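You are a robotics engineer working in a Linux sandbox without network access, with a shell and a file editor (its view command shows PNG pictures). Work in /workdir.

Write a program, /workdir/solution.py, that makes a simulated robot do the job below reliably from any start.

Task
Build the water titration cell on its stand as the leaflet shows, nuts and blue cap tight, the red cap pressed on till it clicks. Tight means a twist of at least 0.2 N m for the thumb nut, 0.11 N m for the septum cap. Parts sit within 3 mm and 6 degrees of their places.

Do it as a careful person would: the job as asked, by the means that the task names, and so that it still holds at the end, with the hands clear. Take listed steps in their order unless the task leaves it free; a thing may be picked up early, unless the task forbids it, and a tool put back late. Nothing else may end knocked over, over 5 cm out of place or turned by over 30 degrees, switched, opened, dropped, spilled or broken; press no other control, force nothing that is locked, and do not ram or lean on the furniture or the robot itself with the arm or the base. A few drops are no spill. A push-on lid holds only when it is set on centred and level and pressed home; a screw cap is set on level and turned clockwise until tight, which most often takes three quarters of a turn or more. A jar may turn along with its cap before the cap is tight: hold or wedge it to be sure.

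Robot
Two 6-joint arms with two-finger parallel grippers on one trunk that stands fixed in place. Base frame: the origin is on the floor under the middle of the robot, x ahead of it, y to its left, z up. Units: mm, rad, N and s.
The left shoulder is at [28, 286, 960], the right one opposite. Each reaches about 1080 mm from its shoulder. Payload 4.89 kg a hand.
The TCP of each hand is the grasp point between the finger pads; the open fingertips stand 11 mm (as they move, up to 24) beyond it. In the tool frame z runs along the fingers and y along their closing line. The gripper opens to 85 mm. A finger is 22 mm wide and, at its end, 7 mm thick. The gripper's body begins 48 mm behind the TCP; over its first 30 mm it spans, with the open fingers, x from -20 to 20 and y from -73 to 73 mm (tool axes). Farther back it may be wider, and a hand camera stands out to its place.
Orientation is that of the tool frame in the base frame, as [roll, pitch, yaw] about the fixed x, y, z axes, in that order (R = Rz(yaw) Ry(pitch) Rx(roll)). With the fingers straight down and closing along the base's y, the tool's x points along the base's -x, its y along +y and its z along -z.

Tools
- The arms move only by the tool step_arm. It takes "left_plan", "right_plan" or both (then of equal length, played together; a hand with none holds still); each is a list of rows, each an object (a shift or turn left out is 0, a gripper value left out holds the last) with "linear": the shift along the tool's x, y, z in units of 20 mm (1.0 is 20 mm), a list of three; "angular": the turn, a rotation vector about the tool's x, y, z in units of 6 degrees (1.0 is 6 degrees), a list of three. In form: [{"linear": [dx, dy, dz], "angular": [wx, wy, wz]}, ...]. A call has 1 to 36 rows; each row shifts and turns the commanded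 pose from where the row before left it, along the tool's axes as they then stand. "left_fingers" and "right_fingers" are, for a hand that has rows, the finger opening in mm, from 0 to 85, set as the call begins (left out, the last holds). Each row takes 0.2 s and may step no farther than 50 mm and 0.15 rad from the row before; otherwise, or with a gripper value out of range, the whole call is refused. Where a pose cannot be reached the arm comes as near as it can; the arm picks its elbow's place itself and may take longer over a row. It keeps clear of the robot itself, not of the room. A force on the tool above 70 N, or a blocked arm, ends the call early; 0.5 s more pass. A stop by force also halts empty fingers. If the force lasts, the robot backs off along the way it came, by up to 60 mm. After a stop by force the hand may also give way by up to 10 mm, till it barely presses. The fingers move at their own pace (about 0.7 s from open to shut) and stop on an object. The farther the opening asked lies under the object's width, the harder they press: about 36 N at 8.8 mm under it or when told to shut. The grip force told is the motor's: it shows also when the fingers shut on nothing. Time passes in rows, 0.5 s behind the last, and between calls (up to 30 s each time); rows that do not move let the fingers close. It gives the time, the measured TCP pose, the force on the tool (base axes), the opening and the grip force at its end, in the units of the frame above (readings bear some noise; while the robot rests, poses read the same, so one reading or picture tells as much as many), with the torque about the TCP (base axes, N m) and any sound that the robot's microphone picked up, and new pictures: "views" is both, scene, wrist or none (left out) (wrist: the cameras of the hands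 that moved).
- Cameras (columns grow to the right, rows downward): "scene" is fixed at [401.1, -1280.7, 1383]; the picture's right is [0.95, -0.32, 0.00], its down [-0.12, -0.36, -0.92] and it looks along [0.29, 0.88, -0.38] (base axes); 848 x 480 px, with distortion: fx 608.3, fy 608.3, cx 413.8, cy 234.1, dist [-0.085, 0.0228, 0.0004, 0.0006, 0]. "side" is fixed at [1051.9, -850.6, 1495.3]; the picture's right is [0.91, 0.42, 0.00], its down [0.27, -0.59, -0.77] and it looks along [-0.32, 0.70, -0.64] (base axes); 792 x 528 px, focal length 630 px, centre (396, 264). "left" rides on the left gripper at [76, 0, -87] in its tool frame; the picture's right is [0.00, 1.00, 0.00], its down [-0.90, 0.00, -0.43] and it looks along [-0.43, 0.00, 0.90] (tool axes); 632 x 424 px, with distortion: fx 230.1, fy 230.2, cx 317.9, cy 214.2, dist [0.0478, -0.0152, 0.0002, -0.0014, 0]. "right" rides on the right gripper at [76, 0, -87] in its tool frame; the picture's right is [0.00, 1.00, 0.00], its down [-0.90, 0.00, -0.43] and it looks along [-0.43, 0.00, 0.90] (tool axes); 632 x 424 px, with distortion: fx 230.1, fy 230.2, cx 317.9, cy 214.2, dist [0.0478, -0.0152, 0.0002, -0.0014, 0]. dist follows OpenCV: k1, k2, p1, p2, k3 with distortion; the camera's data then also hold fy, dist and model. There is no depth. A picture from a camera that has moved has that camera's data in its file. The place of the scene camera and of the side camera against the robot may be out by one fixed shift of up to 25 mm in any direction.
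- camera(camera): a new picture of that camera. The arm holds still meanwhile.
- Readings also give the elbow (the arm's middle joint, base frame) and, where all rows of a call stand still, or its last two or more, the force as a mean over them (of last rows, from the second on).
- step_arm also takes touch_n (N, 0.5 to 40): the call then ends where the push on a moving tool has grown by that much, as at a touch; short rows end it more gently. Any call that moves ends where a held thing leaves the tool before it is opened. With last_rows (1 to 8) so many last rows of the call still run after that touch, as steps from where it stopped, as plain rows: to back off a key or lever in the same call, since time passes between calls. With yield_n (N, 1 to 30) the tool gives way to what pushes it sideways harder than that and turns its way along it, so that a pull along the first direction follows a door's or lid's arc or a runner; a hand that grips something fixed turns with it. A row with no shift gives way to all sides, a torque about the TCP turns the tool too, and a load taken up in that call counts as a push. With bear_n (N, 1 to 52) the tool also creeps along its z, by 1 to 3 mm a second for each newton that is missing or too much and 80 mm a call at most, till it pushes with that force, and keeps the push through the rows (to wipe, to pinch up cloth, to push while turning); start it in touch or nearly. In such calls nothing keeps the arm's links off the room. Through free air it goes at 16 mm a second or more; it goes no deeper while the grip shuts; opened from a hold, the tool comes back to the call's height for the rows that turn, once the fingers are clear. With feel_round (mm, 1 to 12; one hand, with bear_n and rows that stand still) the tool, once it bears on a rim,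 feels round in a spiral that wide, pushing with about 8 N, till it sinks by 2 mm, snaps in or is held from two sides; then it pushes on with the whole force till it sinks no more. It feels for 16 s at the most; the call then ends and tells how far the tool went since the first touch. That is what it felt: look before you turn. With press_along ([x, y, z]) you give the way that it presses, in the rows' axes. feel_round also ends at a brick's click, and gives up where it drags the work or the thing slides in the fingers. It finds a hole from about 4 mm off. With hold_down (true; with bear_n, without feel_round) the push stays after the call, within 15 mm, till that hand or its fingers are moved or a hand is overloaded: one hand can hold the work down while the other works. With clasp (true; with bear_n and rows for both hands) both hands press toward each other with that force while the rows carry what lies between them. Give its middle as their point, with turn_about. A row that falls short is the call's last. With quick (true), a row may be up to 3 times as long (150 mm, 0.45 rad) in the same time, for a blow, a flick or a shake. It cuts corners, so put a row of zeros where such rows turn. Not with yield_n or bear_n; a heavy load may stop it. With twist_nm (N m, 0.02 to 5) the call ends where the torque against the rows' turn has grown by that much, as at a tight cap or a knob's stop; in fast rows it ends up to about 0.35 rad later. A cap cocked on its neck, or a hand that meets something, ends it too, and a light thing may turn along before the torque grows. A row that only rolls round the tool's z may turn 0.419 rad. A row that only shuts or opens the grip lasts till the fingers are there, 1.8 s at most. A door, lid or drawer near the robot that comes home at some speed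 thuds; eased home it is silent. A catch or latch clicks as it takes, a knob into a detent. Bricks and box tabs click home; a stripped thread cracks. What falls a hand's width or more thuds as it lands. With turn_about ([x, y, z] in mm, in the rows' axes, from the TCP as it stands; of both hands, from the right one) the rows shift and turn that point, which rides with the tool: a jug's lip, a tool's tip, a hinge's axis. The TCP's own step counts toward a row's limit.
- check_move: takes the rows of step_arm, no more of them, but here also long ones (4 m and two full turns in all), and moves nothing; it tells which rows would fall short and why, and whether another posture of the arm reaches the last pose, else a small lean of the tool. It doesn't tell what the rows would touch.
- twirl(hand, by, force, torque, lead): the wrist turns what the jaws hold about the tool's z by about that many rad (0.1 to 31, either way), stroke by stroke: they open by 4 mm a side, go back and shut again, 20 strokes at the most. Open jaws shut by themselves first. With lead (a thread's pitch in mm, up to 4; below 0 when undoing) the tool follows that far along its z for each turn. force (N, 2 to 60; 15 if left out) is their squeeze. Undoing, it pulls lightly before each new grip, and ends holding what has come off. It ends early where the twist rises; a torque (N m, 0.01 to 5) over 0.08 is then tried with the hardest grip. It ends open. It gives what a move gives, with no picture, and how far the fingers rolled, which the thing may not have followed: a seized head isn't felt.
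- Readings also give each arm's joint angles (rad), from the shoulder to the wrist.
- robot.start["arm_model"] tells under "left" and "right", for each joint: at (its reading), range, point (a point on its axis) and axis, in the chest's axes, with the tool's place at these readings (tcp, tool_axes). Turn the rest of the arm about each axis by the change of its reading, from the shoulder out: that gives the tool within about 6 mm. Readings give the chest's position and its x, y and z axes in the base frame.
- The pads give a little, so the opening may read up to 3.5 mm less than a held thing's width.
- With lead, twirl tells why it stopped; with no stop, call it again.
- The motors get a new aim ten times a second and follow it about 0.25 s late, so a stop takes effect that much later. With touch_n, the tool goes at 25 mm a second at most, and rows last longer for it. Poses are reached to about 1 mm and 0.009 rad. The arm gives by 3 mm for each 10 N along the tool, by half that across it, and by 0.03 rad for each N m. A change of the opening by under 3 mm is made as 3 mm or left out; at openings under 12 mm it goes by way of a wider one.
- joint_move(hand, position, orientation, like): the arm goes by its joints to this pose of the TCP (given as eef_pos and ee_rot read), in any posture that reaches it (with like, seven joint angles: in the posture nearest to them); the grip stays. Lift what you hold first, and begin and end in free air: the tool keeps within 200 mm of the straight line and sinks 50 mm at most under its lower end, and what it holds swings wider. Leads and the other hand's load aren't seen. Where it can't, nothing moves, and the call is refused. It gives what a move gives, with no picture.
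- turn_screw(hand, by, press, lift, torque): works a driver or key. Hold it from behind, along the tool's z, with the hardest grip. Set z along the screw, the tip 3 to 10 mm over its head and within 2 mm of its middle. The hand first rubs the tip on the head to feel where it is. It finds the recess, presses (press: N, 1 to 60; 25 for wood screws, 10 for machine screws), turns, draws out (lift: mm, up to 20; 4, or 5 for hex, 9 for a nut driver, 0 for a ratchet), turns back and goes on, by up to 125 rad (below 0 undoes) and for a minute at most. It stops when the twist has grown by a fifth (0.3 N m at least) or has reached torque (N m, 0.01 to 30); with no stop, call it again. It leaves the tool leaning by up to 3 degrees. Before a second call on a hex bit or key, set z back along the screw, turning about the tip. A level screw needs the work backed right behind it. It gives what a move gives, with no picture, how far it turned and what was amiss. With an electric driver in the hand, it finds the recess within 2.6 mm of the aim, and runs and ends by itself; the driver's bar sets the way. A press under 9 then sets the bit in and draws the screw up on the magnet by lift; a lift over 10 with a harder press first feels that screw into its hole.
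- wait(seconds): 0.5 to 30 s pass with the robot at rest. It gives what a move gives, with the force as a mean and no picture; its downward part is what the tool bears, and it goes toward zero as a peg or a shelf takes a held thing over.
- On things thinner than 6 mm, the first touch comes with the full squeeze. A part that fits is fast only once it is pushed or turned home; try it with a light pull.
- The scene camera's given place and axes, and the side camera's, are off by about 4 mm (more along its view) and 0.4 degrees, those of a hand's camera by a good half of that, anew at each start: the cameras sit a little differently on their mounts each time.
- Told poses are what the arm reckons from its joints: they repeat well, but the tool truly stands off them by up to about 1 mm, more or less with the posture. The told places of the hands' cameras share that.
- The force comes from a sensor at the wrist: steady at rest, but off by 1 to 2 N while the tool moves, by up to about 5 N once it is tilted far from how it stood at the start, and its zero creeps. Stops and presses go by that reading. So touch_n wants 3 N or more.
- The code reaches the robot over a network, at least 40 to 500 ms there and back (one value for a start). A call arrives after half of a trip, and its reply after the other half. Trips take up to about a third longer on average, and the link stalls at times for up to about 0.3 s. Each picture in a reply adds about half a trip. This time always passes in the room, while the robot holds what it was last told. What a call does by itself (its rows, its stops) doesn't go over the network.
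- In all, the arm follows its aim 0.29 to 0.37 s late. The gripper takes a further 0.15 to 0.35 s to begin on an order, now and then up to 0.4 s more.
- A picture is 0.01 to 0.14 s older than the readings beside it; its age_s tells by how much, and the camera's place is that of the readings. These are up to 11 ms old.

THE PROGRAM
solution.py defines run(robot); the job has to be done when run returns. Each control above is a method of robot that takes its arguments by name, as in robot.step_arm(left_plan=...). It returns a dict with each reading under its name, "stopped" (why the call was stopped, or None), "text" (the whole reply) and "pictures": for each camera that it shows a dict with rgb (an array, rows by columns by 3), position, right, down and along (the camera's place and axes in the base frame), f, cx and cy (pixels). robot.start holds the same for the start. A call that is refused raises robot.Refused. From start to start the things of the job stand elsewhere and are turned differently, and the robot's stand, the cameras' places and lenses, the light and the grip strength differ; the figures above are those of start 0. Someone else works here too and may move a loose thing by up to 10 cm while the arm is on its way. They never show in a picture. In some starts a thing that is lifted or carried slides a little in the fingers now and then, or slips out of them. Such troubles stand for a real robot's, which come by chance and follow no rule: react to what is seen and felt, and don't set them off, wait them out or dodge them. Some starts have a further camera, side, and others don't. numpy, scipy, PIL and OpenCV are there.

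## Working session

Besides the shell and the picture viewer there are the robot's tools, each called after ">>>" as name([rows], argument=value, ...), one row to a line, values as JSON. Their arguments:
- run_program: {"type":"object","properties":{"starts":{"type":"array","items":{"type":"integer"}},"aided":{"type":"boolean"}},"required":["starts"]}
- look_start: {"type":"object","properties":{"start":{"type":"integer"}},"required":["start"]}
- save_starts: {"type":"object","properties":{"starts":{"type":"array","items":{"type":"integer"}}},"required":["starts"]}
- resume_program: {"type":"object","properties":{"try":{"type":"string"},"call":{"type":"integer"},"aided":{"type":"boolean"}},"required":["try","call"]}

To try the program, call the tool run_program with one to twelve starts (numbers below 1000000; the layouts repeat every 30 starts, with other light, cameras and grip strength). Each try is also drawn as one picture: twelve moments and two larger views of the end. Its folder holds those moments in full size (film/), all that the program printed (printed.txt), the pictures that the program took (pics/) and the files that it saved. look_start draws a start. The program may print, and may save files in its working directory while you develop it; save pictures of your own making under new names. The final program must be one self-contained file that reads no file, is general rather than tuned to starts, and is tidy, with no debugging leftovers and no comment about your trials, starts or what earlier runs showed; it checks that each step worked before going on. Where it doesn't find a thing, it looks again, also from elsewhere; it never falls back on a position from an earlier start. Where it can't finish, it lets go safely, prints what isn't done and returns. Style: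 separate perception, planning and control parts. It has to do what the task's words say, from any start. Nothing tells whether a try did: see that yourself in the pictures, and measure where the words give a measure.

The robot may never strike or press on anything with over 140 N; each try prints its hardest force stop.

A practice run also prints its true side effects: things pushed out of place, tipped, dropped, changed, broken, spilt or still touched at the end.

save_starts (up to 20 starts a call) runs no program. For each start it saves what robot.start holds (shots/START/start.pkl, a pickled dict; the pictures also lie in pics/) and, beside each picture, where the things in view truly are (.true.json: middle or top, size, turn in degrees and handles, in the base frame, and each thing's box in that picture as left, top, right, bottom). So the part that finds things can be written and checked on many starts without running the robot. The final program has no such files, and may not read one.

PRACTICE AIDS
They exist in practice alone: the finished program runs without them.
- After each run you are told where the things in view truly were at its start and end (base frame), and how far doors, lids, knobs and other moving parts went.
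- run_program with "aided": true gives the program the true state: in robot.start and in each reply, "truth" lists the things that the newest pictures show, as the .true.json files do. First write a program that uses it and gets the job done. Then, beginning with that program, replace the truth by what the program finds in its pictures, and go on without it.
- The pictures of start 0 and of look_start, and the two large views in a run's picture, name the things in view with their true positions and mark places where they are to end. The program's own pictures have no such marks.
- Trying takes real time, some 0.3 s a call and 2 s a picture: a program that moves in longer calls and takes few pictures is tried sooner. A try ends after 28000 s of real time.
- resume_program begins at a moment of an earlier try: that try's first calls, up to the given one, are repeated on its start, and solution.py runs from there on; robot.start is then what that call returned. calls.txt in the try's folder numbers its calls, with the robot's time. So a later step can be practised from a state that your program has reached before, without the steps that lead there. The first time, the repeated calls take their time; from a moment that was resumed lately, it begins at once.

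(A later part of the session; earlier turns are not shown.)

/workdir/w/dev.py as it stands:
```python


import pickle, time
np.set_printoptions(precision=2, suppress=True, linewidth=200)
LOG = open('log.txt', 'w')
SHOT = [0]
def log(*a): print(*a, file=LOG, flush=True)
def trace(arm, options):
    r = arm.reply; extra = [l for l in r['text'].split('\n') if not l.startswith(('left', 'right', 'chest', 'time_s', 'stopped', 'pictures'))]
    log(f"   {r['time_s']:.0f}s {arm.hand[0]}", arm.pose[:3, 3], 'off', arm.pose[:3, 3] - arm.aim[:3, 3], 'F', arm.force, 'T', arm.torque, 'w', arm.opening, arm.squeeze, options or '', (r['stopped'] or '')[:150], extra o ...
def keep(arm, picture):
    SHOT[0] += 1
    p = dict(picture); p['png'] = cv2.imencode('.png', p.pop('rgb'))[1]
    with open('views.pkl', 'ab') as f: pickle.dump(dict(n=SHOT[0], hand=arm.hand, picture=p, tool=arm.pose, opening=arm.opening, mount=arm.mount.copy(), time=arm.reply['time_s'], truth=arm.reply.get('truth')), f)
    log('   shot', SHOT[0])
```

```bash
cd /workdir/w; wc -l src/*.py dev.py exp6.py off.py; cat src/00_head.py src/10_shape.py src/15_things.py
```

```text
   87 src/00_head.py
  125 src/10_shape.py
  115 src/15_things.py
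  336 src/20_view.py
  161 src/25_find.py
  187 src/30_kin.py
  150 src/35_grasp.py
   68 src/40_arm.py
   15 dev.py
   30 exp6.py
   58 off.py
 1332 total
"""Builds the water titration cell on its stand, in the order of the leaflet.

The file has five parts: the shapes of the things, perception, planning, control, and the job itself.
Units are mm, rad, N and s; poses are 4 x 4 matrices in the base frame unless said otherwise.
"""
import collections
import copy
import functools
import itertools

import cv2
import numpy as np
from scipy.ndimage import maximum_filter
from scipy.spatial import ConvexHull
from scipy.spatial.distance import cdist
from scipy.spatial.transform import Rotation

HANDS = ('left', 'right')
BENCH = 740.0
UP = np.array([0.0, 0.0, 1.0])
DEG = np.pi / 180


def turn(axis, angle):
    return Rotation.from_rotvec(np.asarray(axis, float) * angle).as_matrix()


def rot_x(a):
    c, s = np.cos(a), np.sin(a)
    return np.array([[1, 0, 0], [0, c, -s], [0, s, c]])


def rot_y(a):
    c, s = np.cos(a), np.sin(a)
    return np.array([[c, 0, s], [0, 1, 0], [-s, 0, c]])


def rot_z(a):
    c, s = np.cos(a), np.sin(a)
    return np.array([[c, -s, 0], [s, c, 0], [0, 0, 1]])


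def pose(place=(0, 0, 0), axes=None):
    T = np.eye(4)
    T[:3, 3] = place
    if axes is not None:
        T[:3, :3] = axes
    return T


def inverse(T):
    return pose(-T[:3, :3].T @ T[:3, 3], T[:3, :3].T)


def apply(T, points):
    return np.asarray(points, float) @ T[:3, :3].T + T[:3, 3]


def shifted(T, by):
    return pose(T[:3, 3] + by, T[:3, :3])


def turned(T, axes, about):
    """T after the rotation `axes` about the point `about`."""
    return pose(about + axes @ (T[:3, 3] - about), axes @ T[:3, :3])


def unit(v):
    return v / np.maximum(np.linalg.norm(v, axis=-1, keepdims=True), 1e-9)


def heading(T):
    return np.arctan2(T[1, 0], T[0, 0])


def angle_between(a, b):
    return float(np.arccos(np.clip(unit(a) @ unit(b), -1, 1)))


def apart(A, B):
    """Level distance between two poses."""
    return float(np.linalg.norm(A[:2, 3] - B[:2, 3]))


def circle(n):
    a = np.arange(n) * 2 * np.pi / n
    return np.stack([np.cos(a), np.sin(a), 0 * a], 1)


# ======================================================================================================
# Shapes
# ======================================================================================================

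class Tube:
    """A cylinder along z, with a bore if `inner` is given. Clear tubes hide nothing."""

    def __init__(self, outer, low, high, inner=0.0, at=(0, 0), colour=None, clear=False, edges='tbijs'):
        self.outer, self.low, self.high, self.inner = outer, low, high, inner
        self.at = np.array([at[0], at[1], 0.0])
        self.colour, self.clear, self.kinds = colour, clear, edges

    def edges(self, eye, spacing):
        """Points and tangents of the top and bottom rims (t, b), those of the bore (i, j) and the sides (s)."""
        for kind, radius, z in zip('tbij', (self.outer, self.outer, self.inner, self.inner), (self.high, self.low) * 2):
            if kind in self.kinds and radius:
                ring = circle(int(np.clip(2 * np.pi * radius / spacing, 6, 72)))
                yield self.at + ring * radius + UP * z, np.cross(UP, ring)
        to_eye = (eye - self.at)[:2]
        if 's' in self.kinds and np.linalg.norm(to_eye) > 1.05 * self.outer:
            length = self.high - self.low
            n = int(np.clip(length / spacing + 0.5, 1, 24))
            z = self.low + (np.arange(n) + 0.5) * length / n
            for sign in (-1, 1):
                a = np.arctan2(to_eye[1], to_eye[0]) + sign * np.arccos(self.outer / np.linalg.norm(to_eye))
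                yield self.at + self.outer * np.array([np.cos(a), np.sin(a), 0]) + np.outer(z, UP), np.tile(UP, (n, 1))

    def hides(self, points, eye):
        p, d = points - self.at, eye - points
        with np.errstate(divide='ignore', invalid='ignore'):
            a, b = (self.low + 0.1 - p[:, 2]) / d[:, 2], (self.high - 0.1 - p[:, 2]) / d[:, 2]
            first, last = np.maximum(np.minimum(a, b), 0), np.minimum(np.maximum(a, b), 1)
            nearest = np.clip(-(p[:, :2] * d[:, :2]).sum(1) / ((d[:, :2] ** 2).sum(1) + 1e-9), first, last)
            r_first, r_last, r_nearest = (np.linalg.norm(p[:, :2] + t[:, None] * d[:, :2], axis=1)
                                          for t in (first, last, nearest))
            bore = self.inner + 0.1 if self.inner else -1
            return (first < last) & (r_nearest < self.outer - 0.1) & (np.maximum(r_first, r_last) > bore)

    def surface(self, spacing, margin=0.0):
        """Points on the wall and both ends, `margin` away from the rims."""
        heights = np.linspace(self.low + margin, self.high - margin, int((self.high - self.low) / spacing) + 2)
        radii = np.linspace(self.inner + margin, self.outer - margin, int((self.outer - self.inner) / spacing) + 2)
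        rings = [(self.outer, z) for z in heights] + [(r, z) for r in radii for z in (self.low, self.high)]
        return np.vstack([self.at + circle(int(2 * np.pi * r / spacing) + 4) * r + UP * z for r, z in rings])


class Slab:
    """A convex outline (anticlockwise) drawn out along z."""

    def __init__(self, outline, low, high, colour=None, edges='t'):
        self.corners = np.column_stack([outline, np.zeros(len(outline))])
        self.sides = np.roll(self.corners, -1, 0) - self.corners
        self.normals = unit(np.cross(self.sides, UP))
        self.low, self.high, self.colour, self.clear, self.kinds = low, high, colour, False, edges

    @classmethod
    def box(cls, x0, x1, y0, y1, low, high, **options):
        return cls([(x0, y0), (x1, y0), (x1, y1), (x0, y1)], low, high, **options)

    def rim(self, spacing):
        lengths = np.linalg.norm(self.sides, axis=1)
        ends = np.cumsum(lengths)
        along = np.arange(spacing / 2, ends[-1], spacing)
        side = np.searchsorted(ends, along)
        tangents = unit(self.sides)[side]
        return self.corners[side] + tangents * (along - (ends - lengths)[side])[:, None], tangents

    def edges(self, eye, spacing):
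        points, tangents = self.rim(2 * spacing)
        for kind, z in (('t', self.high), ('b', self.low)):
            if kind in self.kinds:
                yield points + UP * z, tangents

    def hides(self, points, eye):
        normals = np.vstack([self.normals, UP, -UP])
        limits = np.r_[(self.normals * self.corners).sum(1), self.high, -self.low] - 0.1
        room, rate = limits - points @ normals.T, (eye - points) @ normals.T + 1e-9
        first = np.where(rate < 0, room / rate, 0).max(1)
        last = np.where(rate > 0, room / rate, 1).min(1)
        return np.maximum(first, 0) < np.minimum(last, 1)

    def surface(self, spacing, margin=0.0):
        rim = self.rim(spacing)[0]
        wall = [rim + UP * z for z in np.linspace(self.low + margin, self.high - margin,
                                                  int((self.high - self.low) / spacing) + 2)]
        lo, hi = self.corners.min(0), self.corners.max(0)
        grid = np.array(list(itertools.product(np.arange(lo[0], hi[0], spacing), np.arange(lo[1], hi[1], spacing),
                                               [self.high])))
        inside = (grid @ self.normals.T < (self.normals * self.corners).sum(1) - margin).all(1)
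        return np.vstack(wall + [grid[inside], self.corners + UP * self.high])


class Shape:
    """Tubes and slabs in one frame, whose origin is the middle of the underside."""

    def __init__(self, *pieces, spacing=3.0):
        self.pieces = pieces
        self.cloud = np.vstack([piece.surface(spacing) for piece in pieces])
        self.height = self.cloud[:, 2].max()
        self.radius = np.linalg.norm(self.cloud[:, :2], axis=1).max()
        self.middle = UP * self.height / 2
        self.extent = np.linalg.norm(self.cloud - self.middle, axis=1).max()
        painted = [piece for piece in pieces if piece.colour]
        self.colour = painted[0].colour if painted else None
        self.paint = np.vstack([piece.surface(spacing, 1.2) for piece in painted or pieces])

    def hides(self, points, eye):
        hidden = np.zeros(len(points), bool)
        for piece in self.pieces:
            if not piece.clear:
                hidden |= piece.hides(points, eye)
        return hidden

    def edges(self, eye, spacing):
        points, tangents = map(np.vstack, zip(*(e for piece in self.pieces for e in piece.edges(eye, spacing))))
        seen = ~self.hides(points, eye)
        return points[seen], tangents[seen]

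    def outline(self, level):
        """The edges on one level, as seen from straight above."""
        points, tangents = self.edges(UP * 1e5, 0.5)
        on_it = (np.abs(points[:, 2] - level) < 0.6) & (tangents[:, 2] == 0)
        return points[on_it], tangents[on_it]


def rounded_outline(*discs):
    points = np.vstack([circle(48)[:, :2] * radius + (x, y) for x, y, radius in discs])
    return points[ConvexHull(points).vertices]


# The stand's frame has x from the left post to the right one and y to the back; the cover's is the same.
POSTS = [(-72.0, 30.0), (72.0, 30.0)]
PORTS = {'generator': (-20.5, 20.5), 'bush': (20.5, 20.5), 'septum': (-20.5, -20.5), 'stopper': (20.5, -20.5)}

HOLES = [(-66, 24, 11.2), (-46, -24, 8.3), (-21, 24, 6.8), (0, -24, 6.8), (23, 24, 4.6), (46, -24, 5.6), (69, 24, 3.4)]

SHAPES = {
    'stand': Shape(Slab.box(-95, 95, -70, 70, 0, 25), Slab.box(-113, 113, -55, 55, 0, 8, edges=''),
                   Tube(36, 25, 38, 30),
                   *[Tube(7, 25, 110, at=at, edges='ts') for at in POSTS],
                   *[Tube(3.5, 110, 134.5, at=at, edges='ts') for at in POSTS], spacing=4),
    'leaflet': Shape(Slab.box(-210, 210, 0, 297, -2, 0), spacing=8),
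    'holder': Shape(Slab.box(-92, 92, -48, 48, 0, 30),
                    *[Tube(r, 29.9, 30, at=(x, y), edges='t', clear=True) for x, y, r in HOLES], spacing=4),
    'cell': Shape(Tube(28, 0, 25, 25, clear=True, edges='b'), Tube(35, 25, 32, 28, clear=True, edges=''),
                  Tube(42, 32, 39, 35, clear=True, edges=''), Tube(48, 39, 81, 44.5, clear=True, edges='ti'),
                  Tube(54, 71, 75, 48, clear=True, edges='t'), spacing=4),
    'seal ring': Shape(Tube(55, 0, 8, 48, colour='orange')),
    'stirrer': Shape(Tube(4.4, 0.4, 24.6, colour='white')),
    'cover': Shape(Slab(rounded_outline((0, 0, 56), *[(x, y, 14.5) for x, y in POSTS]), 0, 10, colour='white'),
                   *[Tube(outer, 10, 23.5, inner, at=PORTS[port], edges='ti') for port, outer, inner in
                     (('generator', 15.5, 11), ('bush', 12, 8), ('septum', 8.7, 5.3), ('stopper', 10, 6.4))],
                   *[Tube(4.4, 9.9, 10, at=at, edges='t', clear=True) for at in POSTS], spacing=4),
    'nut': Shape(Tube(9, 0, 3, 4.2, edges='bjs'), Tube(12.5, 3, 15, 4.2, colour='metal', edges='tbis')),
    'septum': Shape(Tube(5, 0, 6), Tube(8.5, 6, 14, colour='pink')),
    'blue cap': Shape(Tube(14, 0, 19.5, 9, colour='blue', edges='tbjs'), Tube(9.2, 17, 19.5, 4, edges='i')),
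    'stopper': Shape(Tube(6.1, 0, 12, 3, colour='purple', edges='bjs'), Tube(9.5, 12, 22, 3, colour='purple', edges='tbis')),
    'bush': Shape(Tube(7.6, 0, 14, 4.5, colour='black', edges='bjs'), Tube(11, 14, 24, 4.5, colour='black', edges='tbis')),
    'drain': Shape(Tube(2.5, 0, 70), Tube(6, 70, 88, colour='yellow')),
    'indicator': Shape(Tube(4, 0, 70), Tube(7, 70, 96, colour='green'), Tube(3.5, 96, 101)),
    'generator': Shape(Tube(10.5, 0, 62, clear=True), Tube(14, 62, 86, 7.5, colour='blue')),
    'drying tube': Shape(Tube(7, 0, 16), Tube(11, 16, 62, colour='tan'), Tube(8.5, 62, 70)),
    'red cap': Shape(Tube(11.5, 0, 13, colour='red')),
}


# Where a part is gripped: its width there, the stretch along its axis, how far to either side of the axis
# the fingertips have to stay above that stretch once the part is in place, and the gripped spot seen from above.
Grip = collections.namedtuple('Grip', 'width low high ledge at', defaults=(11, (0, 0)))
GRIPS = {
    'cell': Grip(10.5, 62, 81, 11, (0, 49)), 'seal ring': Grip(7.5, 3, 8, 11, (0, 51.3)), 'stirrer': Grip(9, 0, 25),
    'cover': Grip(31, 11.5, 24, 20, PORTS['generator']), 'nut': Grip(25, 2.5, 15, 20), 'septum': Grip(17, 7.2, 14, 4),
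    'blue cap': Grip(28, 10, 19.5, 20), 'stopper': Grip(19, 13.3, 22, 4), 'bush': Grip(22, 15.3, 24, 5),
    'drain': Grip(12, 72, 88, 8), 'indicator': Grip(14, 73, 96, 8), 'generator': Grip(28, 66, 86, 8),
    'drying tube': Grip(22, 38, 62, 0), 'red cap': Grip(23, 2, 13, 0),
}

# The leaflet's steps: the part, what it goes on, its place in the stand's frame, how far it slides in on the
# way there, the push that sends it home, and the twist that it is tightened with.
Step = collections.namedtuple('Step', 'kind host place entry push twist', defaults=(0, 0))
STEPS = [
    Step('cell', 'stand', pose((0, 0, 25)), 13),
    Step('seal ring', 'cell', pose((0, 0, 100)), 6),
    Step('stirrer', 'cell', pose((-12.5, 0, 55.5), rot_y(np.pi / 2)), 0),
    Step('cover', 'stand', pose((0, 0, 110)), 24.5),
    Step('nut', 'stand', pose((*POSTS[0], 120)), 14.5, twist=0.32),
    Step('nut', 'stand', pose((*POSTS[1], 120)), 14.5, twist=0.32),
    Step('septum', 'cover', pose((*PORTS['septum'], 128)), 6, 12),
    Step('blue cap', 'septum', pose((*PORTS['septum'], 125)), 17, twist=0.2),
    Step('stopper', 'cover', pose((*PORTS['stopper'], 122)), 12, 12),
    Step('bush', 'cover', pose((*PORTS['bush'], 120)), 14, 12),
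    Step('drain', 'stopper', pose((*PORTS['stopper'], 74)), 70, 8),
    Step('indicator', 'bush', pose((*PORTS['bush'], 74)), 70, 8),
    Step('generator', 'cover', pose((*PORTS['generator'], 72)), 62, 8),
    Step('drying tube', 'generator', pose((*PORTS['generator'], 142)), 16, 8),
    Step('red cap', 'drying tube', pose((*PORTS['generator'], 204)), 8, 45),
]


def finger_tip(opening):
    """How far the fingertips stand beyond the TCP."""
    return float(np.interp(opening, [0, 12, 25, 40, 60, 72, 85], [24.2, 24.6, 24.0, 22.7, 19.2, 15.8, 10.9]))


def pad_shape(opening, thickness=7.2):
    """Both finger pads, in the tool frame after a quarter turn about its x."""
    tip = finger_tip(opening)
    outline = rounded_outline((6, tip - 5, 5), (-6, tip - 5, 5), (10.5, tip - 37, 0.5), (-10.5, tip - 37, 0.5))
    return Shape(*[Slab(outline, low, low + thickness, edges='tb') for low in (opening / 2, -opening / 2 - thickness)])


@functools.lru_cache(64)
def hand_boxes(opening):
    """The hand as boxes in the tool frame: their poses and half sizes. The two pads come first."""
    y, z = opening / 2, finger_tip(opening)
    crank = np.interp(opening, [10, 40, 85], [60, 63, 66]), np.interp(opening, [10, 40, 85], [-65, -72, -87])
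    links = [((y + 3.75, z - 33.75), (y + 3.75, z - 3.75), 3.75, 11), ((y + 10.5, z - 42), (y + 10.5, z - 9.5), 3.5, 8),
             ((y + 8, z - 45), (y + 26, z - 51), 6, 13.5), ((y + 7.7, z - 44.5), (13, -78), 6.5, 20),
             ((y + 26, z - 51), crank, 6, 13.5)]
    boxes = []
    for a, b, thick, wide in links:
        for side in (1, -1):
            a3, b3 = np.array([0, side * a[0], a[1]]), np.array([0, side * b[0], b[1]])
            along = b3 - a3
            boxes.append((pose((a3 + b3) / 2, rot_x(np.arctan2(-along[1], along[2]))),
                          (wide, thick, np.linalg.norm(along) / 2 + thick)))
    for x, z, half in ((0, -56, (20, 28, 8)), (0, -83, (20, 56, 20)), (0, -150, (38, 38, 50)), (-44, -102, (12, 18, 20)),
                       (85, -101, (18, 22, 17)), (53, -118, (17, 10, 13))):
        boxes.append((pose((x, 0, z)), half))
    return np.array([T for T, _ in boxes]), np.array([half for _, half in boxes], float)


CUBE = np.array(list(itertools.product((-1, 1), repeat=3)))


@functools.lru_cache(64)
def hand_corners(opening):
    return np.array([apply(T, CUBE * half) for T, half in zip(*hand_boxes(opening))])
```

```bash
cd /workdir/w; cat src/20_view.py
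```

```text
# ======================================================================================================
# Perception
# ======================================================================================================

# Hue (degrees), its spread and the least chroma of each colour, against the bench as the neutral one.
HUES = {'red': (34, 11, 0.3), 'orange': (50, 10, 0.4), 'pink': (24, 14, 0.17), 'yellow': (75, 14, 0.28),
        'green': (163, 25, 0.2), 'blue': (-117, 18, 0.27), 'purple': (-51, 22, 0.14), 'tan': (58, 14, 0.2)}


def ramp(x, low, high):
    return np.clip((x - low) / (high - low), 0, 1)


class Camera:
    """What is learned about a camera: the correction of its told pose, and the bench's colour in it."""

    def __init__(self):
        self.mount = np.eye(4)
        self.neutral = None


class View:
    """One picture, less the parts that the boxes in `masked` cover."""

    def __init__(self, picture, camera, masked=()):
        self.told = pose(picture['position'], np.column_stack([picture[k] for k in ('right', 'down', 'along')]))
        self.camera = camera
        self.focal = np.array([picture['f'], picture.get('fy', picture['f'])])
        self.centre = np.array([picture['cx'], picture['cy']])
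        self.dist = np.array(picture.get('dist', np.zeros(5)), float)
        raw = picture['rgb'].astype(np.float32)
        grain = 1.5 * np.median(np.abs(raw - cv2.blur(raw, (3, 3))))
        self.rgb = cv2.GaussianBlur(raw, (0, 0), 0.7 + 0.08 * min(grain, 6))
        self.floor = 1.5 + 0.25 * grain
        self.slant = slant_field(self.rgb, self.floor)
        self.free = self.uncovered(masked)
        if camera.neutral is None:
            camera.neutral = np.median(self.rgb[self.free > 0], axis=0)
        self.tints = {}

    def uncovered(self, boxes):
        free = np.zeros(self.rgb.shape[:2], np.uint8)
        free[4:-4, 4:-4] = 1
        for corners in boxes:
            outline = cv2.convexHull(np.round(self.project(corners)).astype(np.int32))
            cv2.fillConvexPoly(free, outline, 0)
            cv2.polylines(free, [outline], True, 0, 3)
        return free

    def tint(self, colour):
        """How much each pixel has this colour (0 to 1). Black and white are judged against their surroundings."""
        if colour not in self.tints:
            r, g, b = np.log((self.rgb + 8) / (self.camera.neutral + 8)).transpose(2, 0, 1)
            hue = (r - g) / 2 ** 0.5 + 1j * (r + g - 2 * b) / 6 ** 0.5
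            if colour in HUES:
                angle, spread, chroma = HUES[colour]
                off = np.angle(hue * np.exp(-1j * angle * DEG)) / (spread * DEG)
                tint = np.exp(-off ** 4) * ramp(np.abs(hue), 0.4 * chroma, chroma)
            else:
                light = self.rgb.mean(2)
                around = cv2.resize(cv2.medianBlur(light[::4, ::4].astype(np.uint8), 29), light.shape[::-1])
                contrast = np.log((light + 8) / (around + 8.0))
                low, high = {'black': (-0.1, -0.45), 'white': (0.1, 0.35), 'metal': (-0.5, -0.1)}[colour]
                tint = ramp(contrast, low, high) * ramp(np.abs(hue), 0.3, 0.2)
            self.tints[colour] = tint.astype(np.float32)
        return self.tints[colour]

    @property
    def frame(self):
        return self.told @ self.camera.mount

    @property
    def eye(self):
        return self.frame[:3, 3]

    def project(self, points):
        frame = self.frame
        p = (points - frame[:3, 3]) @ frame[:3, :3]
        depth = np.maximum(p[..., 2], 1e-2)
        x, y = np.clip(p[..., 0] / depth, -4, 4), np.clip(p[..., 1] / depth, -4, 4)
        k1, k2, p1, p2, k3 = self.dist
        r2 = np.minimum(x * x + y * y, 3.0)
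        gain = 1 + r2 * (k1 + r2 * (k2 + r2 * k3))
        return np.stack([x * gain + 2 * p1 * x * y + p2 * (r2 + 2 * x * x),
                         y * gain + p1 * (r2 + 2 * y * y) + 2 * p2 * x * y], -1) * self.focal + self.centre

    @staticmethod
    def read(image, pixels, how=cv2.INTER_LINEAR):
        grid = pixels.astype(np.float32).reshape(len(pixels), -1, 2)
        return cv2.remap(image, grid, None, how).reshape(pixels.shape[:-1] + image.shape[2:])

    def shows(self, pixels):
        return self.read(self.free, pixels, cv2.INTER_NEAREST) > 0

    def edges(self, shape, T, others=(), spacing=3.0):
        """The edges of a shape at T that face this camera: their points and their normals in the picture."""
        eye = self.eye
        step = spacing * np.linalg.norm(eye - T[:3, 3]) / self.focal[0]
        points, tangents = shape.edges(apply(inverse(T), eye), step)
        points, tangents = apply(T, points), tangents @ T[:3, :3].T
        seen = self.unhidden(points, others) & (np.abs((unit(points - eye) * tangents).sum(1)) < 0.93)
        points, tangents = points[seen], tangents[seen]
        along = unit(self.project(points + 0.1 * tangents) - self.project(points))
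        return points, np.column_stack([-along[:, 1], along[:, 0]])

    def unhidden(self, points, others):
        """Which points none of the `others` (shapes with poses) hides."""
        eye, seen = self.eye, np.ones(len(points), bool)
        sight = unit(points - eye)
        for shape, T in others:
            to_it = apply(T, shape.middle) - eye
            near = seen & (to_it @ to_it - (sight @ to_it) ** 2 < shape.extent ** 2)
            if near.any():
                back = inverse(T)
                seen[near] = ~shape.hides(apply(back, points[near]), apply(back, eye))
        return seen

    def agreement(self, pixels, normals):
        """1 where the picture has an edge with this normal, 0 where it has none, -1 where one crosses."""
        slant = self.read(self.slant, pixels)
        nx, ny = normals[..., 0], normals[..., 1]
        return slant[..., 0] * (nx * nx - ny * ny) + slant[..., 1] * 2 * nx * ny

    def nearest_edges(self, pixels, normals, reach):
        """How far along each normal the likeliest edge lies (px), and how clear it is (0 to 1)."""
        steps = np.arange(-reach - 1, reach + 1.01, 0.5)
        line = pixels[:, None] + normals[:, None] * steps[:, None]
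        colours = self.read(self.rgb, line, cv2.INTER_CUBIC)
        slope = np.linalg.norm(colours[:, 2:] - colours[:, :-2], axis=2)
        before, here, after, steps = slope[:, :-2], slope[:, 1:-1], slope[:, 2:], steps[2:-2]
        fits = np.maximum(self.agreement(line[:, 2:-2], normals[:, None]), 0) * self.shows(line[:, 2:-2])
        merit = (here > before) * (here >= after) * fits * np.sqrt(here) * np.exp(-(steps / reach) ** 2)
        best = np.arange(len(pixels)), merit.argmax(1)
        a, b, c = before[best], here[best], after[best]
        offset = steps[best[1]] + 0.25 * np.clip((a - c) / (a - 2 * b + c - 1e-6), -2, 2)
        return offset, (merit[best] > 0) * fits[best] * np.minimum(b / (6 * self.floor), 1)


class HandView(View):
    """A picture from a hand's camera, less the parts that the hand covers."""

    def __init__(self, picture, camera, tool, opening):
        self.tool, self.opening = tool, opening
        self.boxes = apply(tool, hand_corners(opening)[:12])
        super().__init__(picture, camera, self.boxes)

    def with_fingers(self):
        """The same picture with the fingertips left in, and their frame."""
        view = copy.copy(self)
        view.free = self.uncovered(self.boxes[4:])
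        return view, self.tool @ pose(axes=rot_x(np.pi / 2))


def slant_field(rgb, floor):
    """The direction of the colour gradient as a doubled angle, fading where it is weaker than `floor`."""
    gx, gy = (cv2.Sobel(rgb, cv2.CV_32F, *order, scale=0.125) for order in ((1, 0), (0, 1)))
    xx, yy, xy = (gx * gx).sum(2), (gy * gy).sum(2), (gx * gy).sum(2)
    return np.dstack([xx - yy, 2 * xy]) / (xx + yy + np.float32(3 * floor ** 2))[..., None]


def edge_match(shape, T, views, shifts=None, others=()):
    """Mean agreement of the pictures with a shape's edges, at T or at each of several shifts from it."""
    moves = np.zeros((1, 3)) if shifts is None else shifts
    total, count = np.zeros(len(moves)), np.zeros(len(moves))
    for view in views:
        points, normals = view.edges(shape, T, others)
        if len(points):
            pixels = view.project(points + moves[:, None])
            shown = view.shows(pixels)
            total += (view.agreement(pixels, normals) * shown).sum(1)
            count += shown.sum(1)
    match = total / (count + 8)
    return match[0] if shifts is None else match


ON_BENCH = (5, 5, 0, 0, 0, 0)
FLAT = (5, 5, 0, 0, 0, 0.1)
FREE = (4, 4, 4, 0.1, 0.1, 0.1)
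MOUNT_DOUBT = np.array([2.5, 2.5, 2.5, 0.005, 0.005, 0.005])


def twist(step):
    return pose(step[:3], Rotation.from_rotvec(step[3:]).as_matrix())


def untwist(T):
    return np.r_[T[:3, 3], Rotation.from_matrix(T[:3, :3]).as_rotvec()]


def edge_equations(view, shape, T, reach, others):
    """Each edge point, the gradient of its picture position along its normal, its offset and its weight."""
    points, normals = view.edges(shape, T, others)
    pixels = view.project(points)
    shown = view.shows(pixels) if len(points) else np.zeros(0, bool)
    if not shown.any():
        return None
    points, normals, pixels = points[shown], normals[shown], pixels[shown]
    offset, weight = view.nearest_edges(pixels, normals, reach)
    gradient = ((view.project(points[:, None] + 0.1 * np.eye(3)) - pixels[:, None]) * normals[:, None]).sum(2) / 0.1
    return points, gradient, offset, weight


def fit(items, reaches=(5, 3, 2, 1.5), others=(), camera=None, axes=np.eye(3)):
    """Moves shapes till their edges lie on those in the pictures, and returns their poses.

    An item is a shape, a first pose, its views and the doubt about its shifts and turns along `axes` (0: fixed).
    If a camera is given, its mount is corrected along with them.
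    """
    poses = [item[1] for item in items]
    doubt = np.concatenate([item[3] for item in items] + [MOUNT_DOUBT * bool(camera)]).astype(float)
    moved = np.zeros(len(doubt))
    for reach in reaches:
        rows, offsets, weights = [], [], []
        for k, (shape, _, views, _) in enumerate(items):
            middle = apply(poses[k], shape.middle)
            for view in views:
                found = edge_equations(view, shape, poses[k], reach, others)
                if found is None:
                    continue
                points, gradient, offset, weight = found
                block = np.zeros((len(points), len(doubt)))
                block[:, 6 * k:6 * k + 6] = np.hstack([gradient @ axes, np.cross(points - middle, gradient) @ axes])
                if view.camera is camera:
                    own = view.frame[:3, :3]
                    block[:, -6:] = -np.hstack([gradient @ own, np.cross(points - view.eye, gradient) @ own])
                rows.append(block * doubt), offsets.append(offset), weights.append(weight)
        if not rows:
            break
        rows, offsets, weights = np.vstack(rows), np.concatenate(offsets), np.concatenate(weights)
        if camera:
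            moved[-6:] = untwist(camera.mount) / MOUNT_DOUBT
        step = np.zeros(len(doubt))
        for _ in range(6):
            weighted = rows * (weights / (1 + ((offsets - rows @ step) / (0.3 * reach)) ** 2) ** 2)[:, None]
            step = np.linalg.solve(weighted.T @ rows + np.eye(len(doubt)), weighted.T @ offsets - moved)
        moved += step
        step = (step * doubt).reshape(-1, 6)
        for k, item in enumerate(items):
            spin = Rotation.from_rotvec(axes @ step[k, 3:]).as_matrix()
            poses[k] = shifted(turned(poses[k], spin, apply(poses[k], item[0].middle)), axes @ step[k, :3])
        if camera:
            camera.mount = camera.mount @ twist(step[-1])
    return poses


def refine(shape, T, views, doubt, **options):
    return fit([(shape, T, views, doubt)], **options)[0]


def colour_match(shape, T, views, others=()):
    """How much of a shape's painted surface has its colour in the pictures."""
    total, count = 0.0, 0.0
    points = apply(T, shape.paint)
    for view in views:
        pixels = view.project(points)
        seen = view.shows(pixels) & view.unhidden(points, [(shape, T), *others])
        weight = 1 / np.linalg.norm(view.eye - T[:3, 3]) ** 2
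        total += weight * view.read(view.tint(shape.colour), pixels)[seen].sum()
        count += weight * seen.sum()
    return total / count if count else 0.0


def likeness(shape, T, views, others=()):
    """How much the pictures look like this shape at T (0 to 1)."""
    match = edge_match(shape, T, views, others=others)
    return match * min(1.0, 0.1 + 1.5 * colour_match(shape, T, views, others)) if shape.colour else match


class Chart:
    """A level grid round a frame's origin, on which pictures are laid out as if seen from straight above."""

    def __init__(self, frame, low, high, cell):
        self.frame, self.low, self.cell = frame, low, cell
        x, y = np.meshgrid(np.arange(low[0], high[0], cell), np.arange(low[1], high[1], cell))
        self.points = apply(frame, np.dstack([x, y, 0 * x]))
        self.points[..., 2] = BENCH

    def vacant(self, others):
        """0 under and close by the `others`, 1 elsewhere."""
        vacant = np.ones(self.points.shape[:2], np.uint8)
        for shape, T in others:
            cells = (apply(inverse(self.frame) @ T, shape.cloud)[:, :2] - self.low) / self.cell
            cv2.fillConvexPoly(vacant, cv2.convexHull(np.round(cells).astype(np.int32)), 0)
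        return cv2.erode(vacant, None)

    def blobs(self, views, colour, height, radius):
        """How much of a disc round each grid point, `height` above the bench, has this colour."""
        total, count = 0, 0
        for view in views:
            pixels = view.project(self.points + UP * height)
            weight = view.shows(pixels) * np.float32(300 / np.linalg.norm(self.points - view.eye, axis=2)) ** 3
            total, count = total + view.read(view.tint(colour), pixels) * weight, count + weight
        mean = total / (count + 0.05)
        inside, around = (cv2.GaussianBlur(mean, (0, 0), k * radius / self.cell) for k in (0.5, 1.5))
        return inside - 0.7 * around

    def outlines(self, views, points, tangents, yaws):
        """The best agreement of a level outline with the pictures at each grid point, and its yaw."""
        slant, count = 0, 0
        for view in views:
            pixels = view.project(self.points + UP * points[:, 2].mean())
            weight = cv2.erode(np.float32(view.shows(pixels)), None)
            weight *= np.float32(300 / np.linalg.norm(self.points - view.eye, axis=2)) ** 2
            slant = slant + slant_field(view.read(view.rgb, pixels), view.floor) * weight[..., None]
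            count = count + weight
        slant = slant / (count[..., None] + 0.3 * np.median(count[count > 0]) if count.any() else 1)
        n = int(np.linalg.norm(points[:, :2], axis=1).max() / self.cell) + 2
        scores = []
        for yaw in yaws:
            axes = self.frame[:3, :3].T @ rot_z(yaw)
            (x, y, _), (tx, ty, _) = np.round(axes @ points.T / self.cell).astype(int) + n, axes @ tangents.T
            mask = np.zeros((2, 2 * n + 1, 2 * n + 1), np.float32)
            np.add.at(mask, (0, y, x), ty * ty - tx * tx)
            np.add.at(mask, (1, y, x), -2 * tx * ty)
            scores.append(sum(cv2.filter2D(slant[..., k], -1, mask[k] / len(x), borderType=cv2.BORDER_CONSTANT)
                              for k in (0, 1)))
        return np.max(scores, 0), np.asarray(yaws)[np.argmax(scores, 0)]

    def peaks(self, score, count, least):
        """The grid indices of the highest peaks."""
        top = (score == maximum_filter(score, int(12 / self.cell) * 2 + 1)) & (score > max(least, 0.35 * score.max()))
        return [tuple(k) for k in np.argwhere(top)[np.argsort(-score[top])[:count]]]


def level_shifts(reach, step):
    line = np.arange(-reach, reach + step / 2, step)
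    return np.array(list(itertools.product(line, line, [0.0])))


def best_of(shape, poses, views, shifts, others=()):
    """The best match among these poses, each tried at all the shifts."""
    matches = np.array([edge_match(shape, T, views, shifts, others) for T in poses])
    k, j = np.unravel_index(matches.argmax(), matches.shape)
    return matches[k, j], shifted(poses[k], shifts[j])
```

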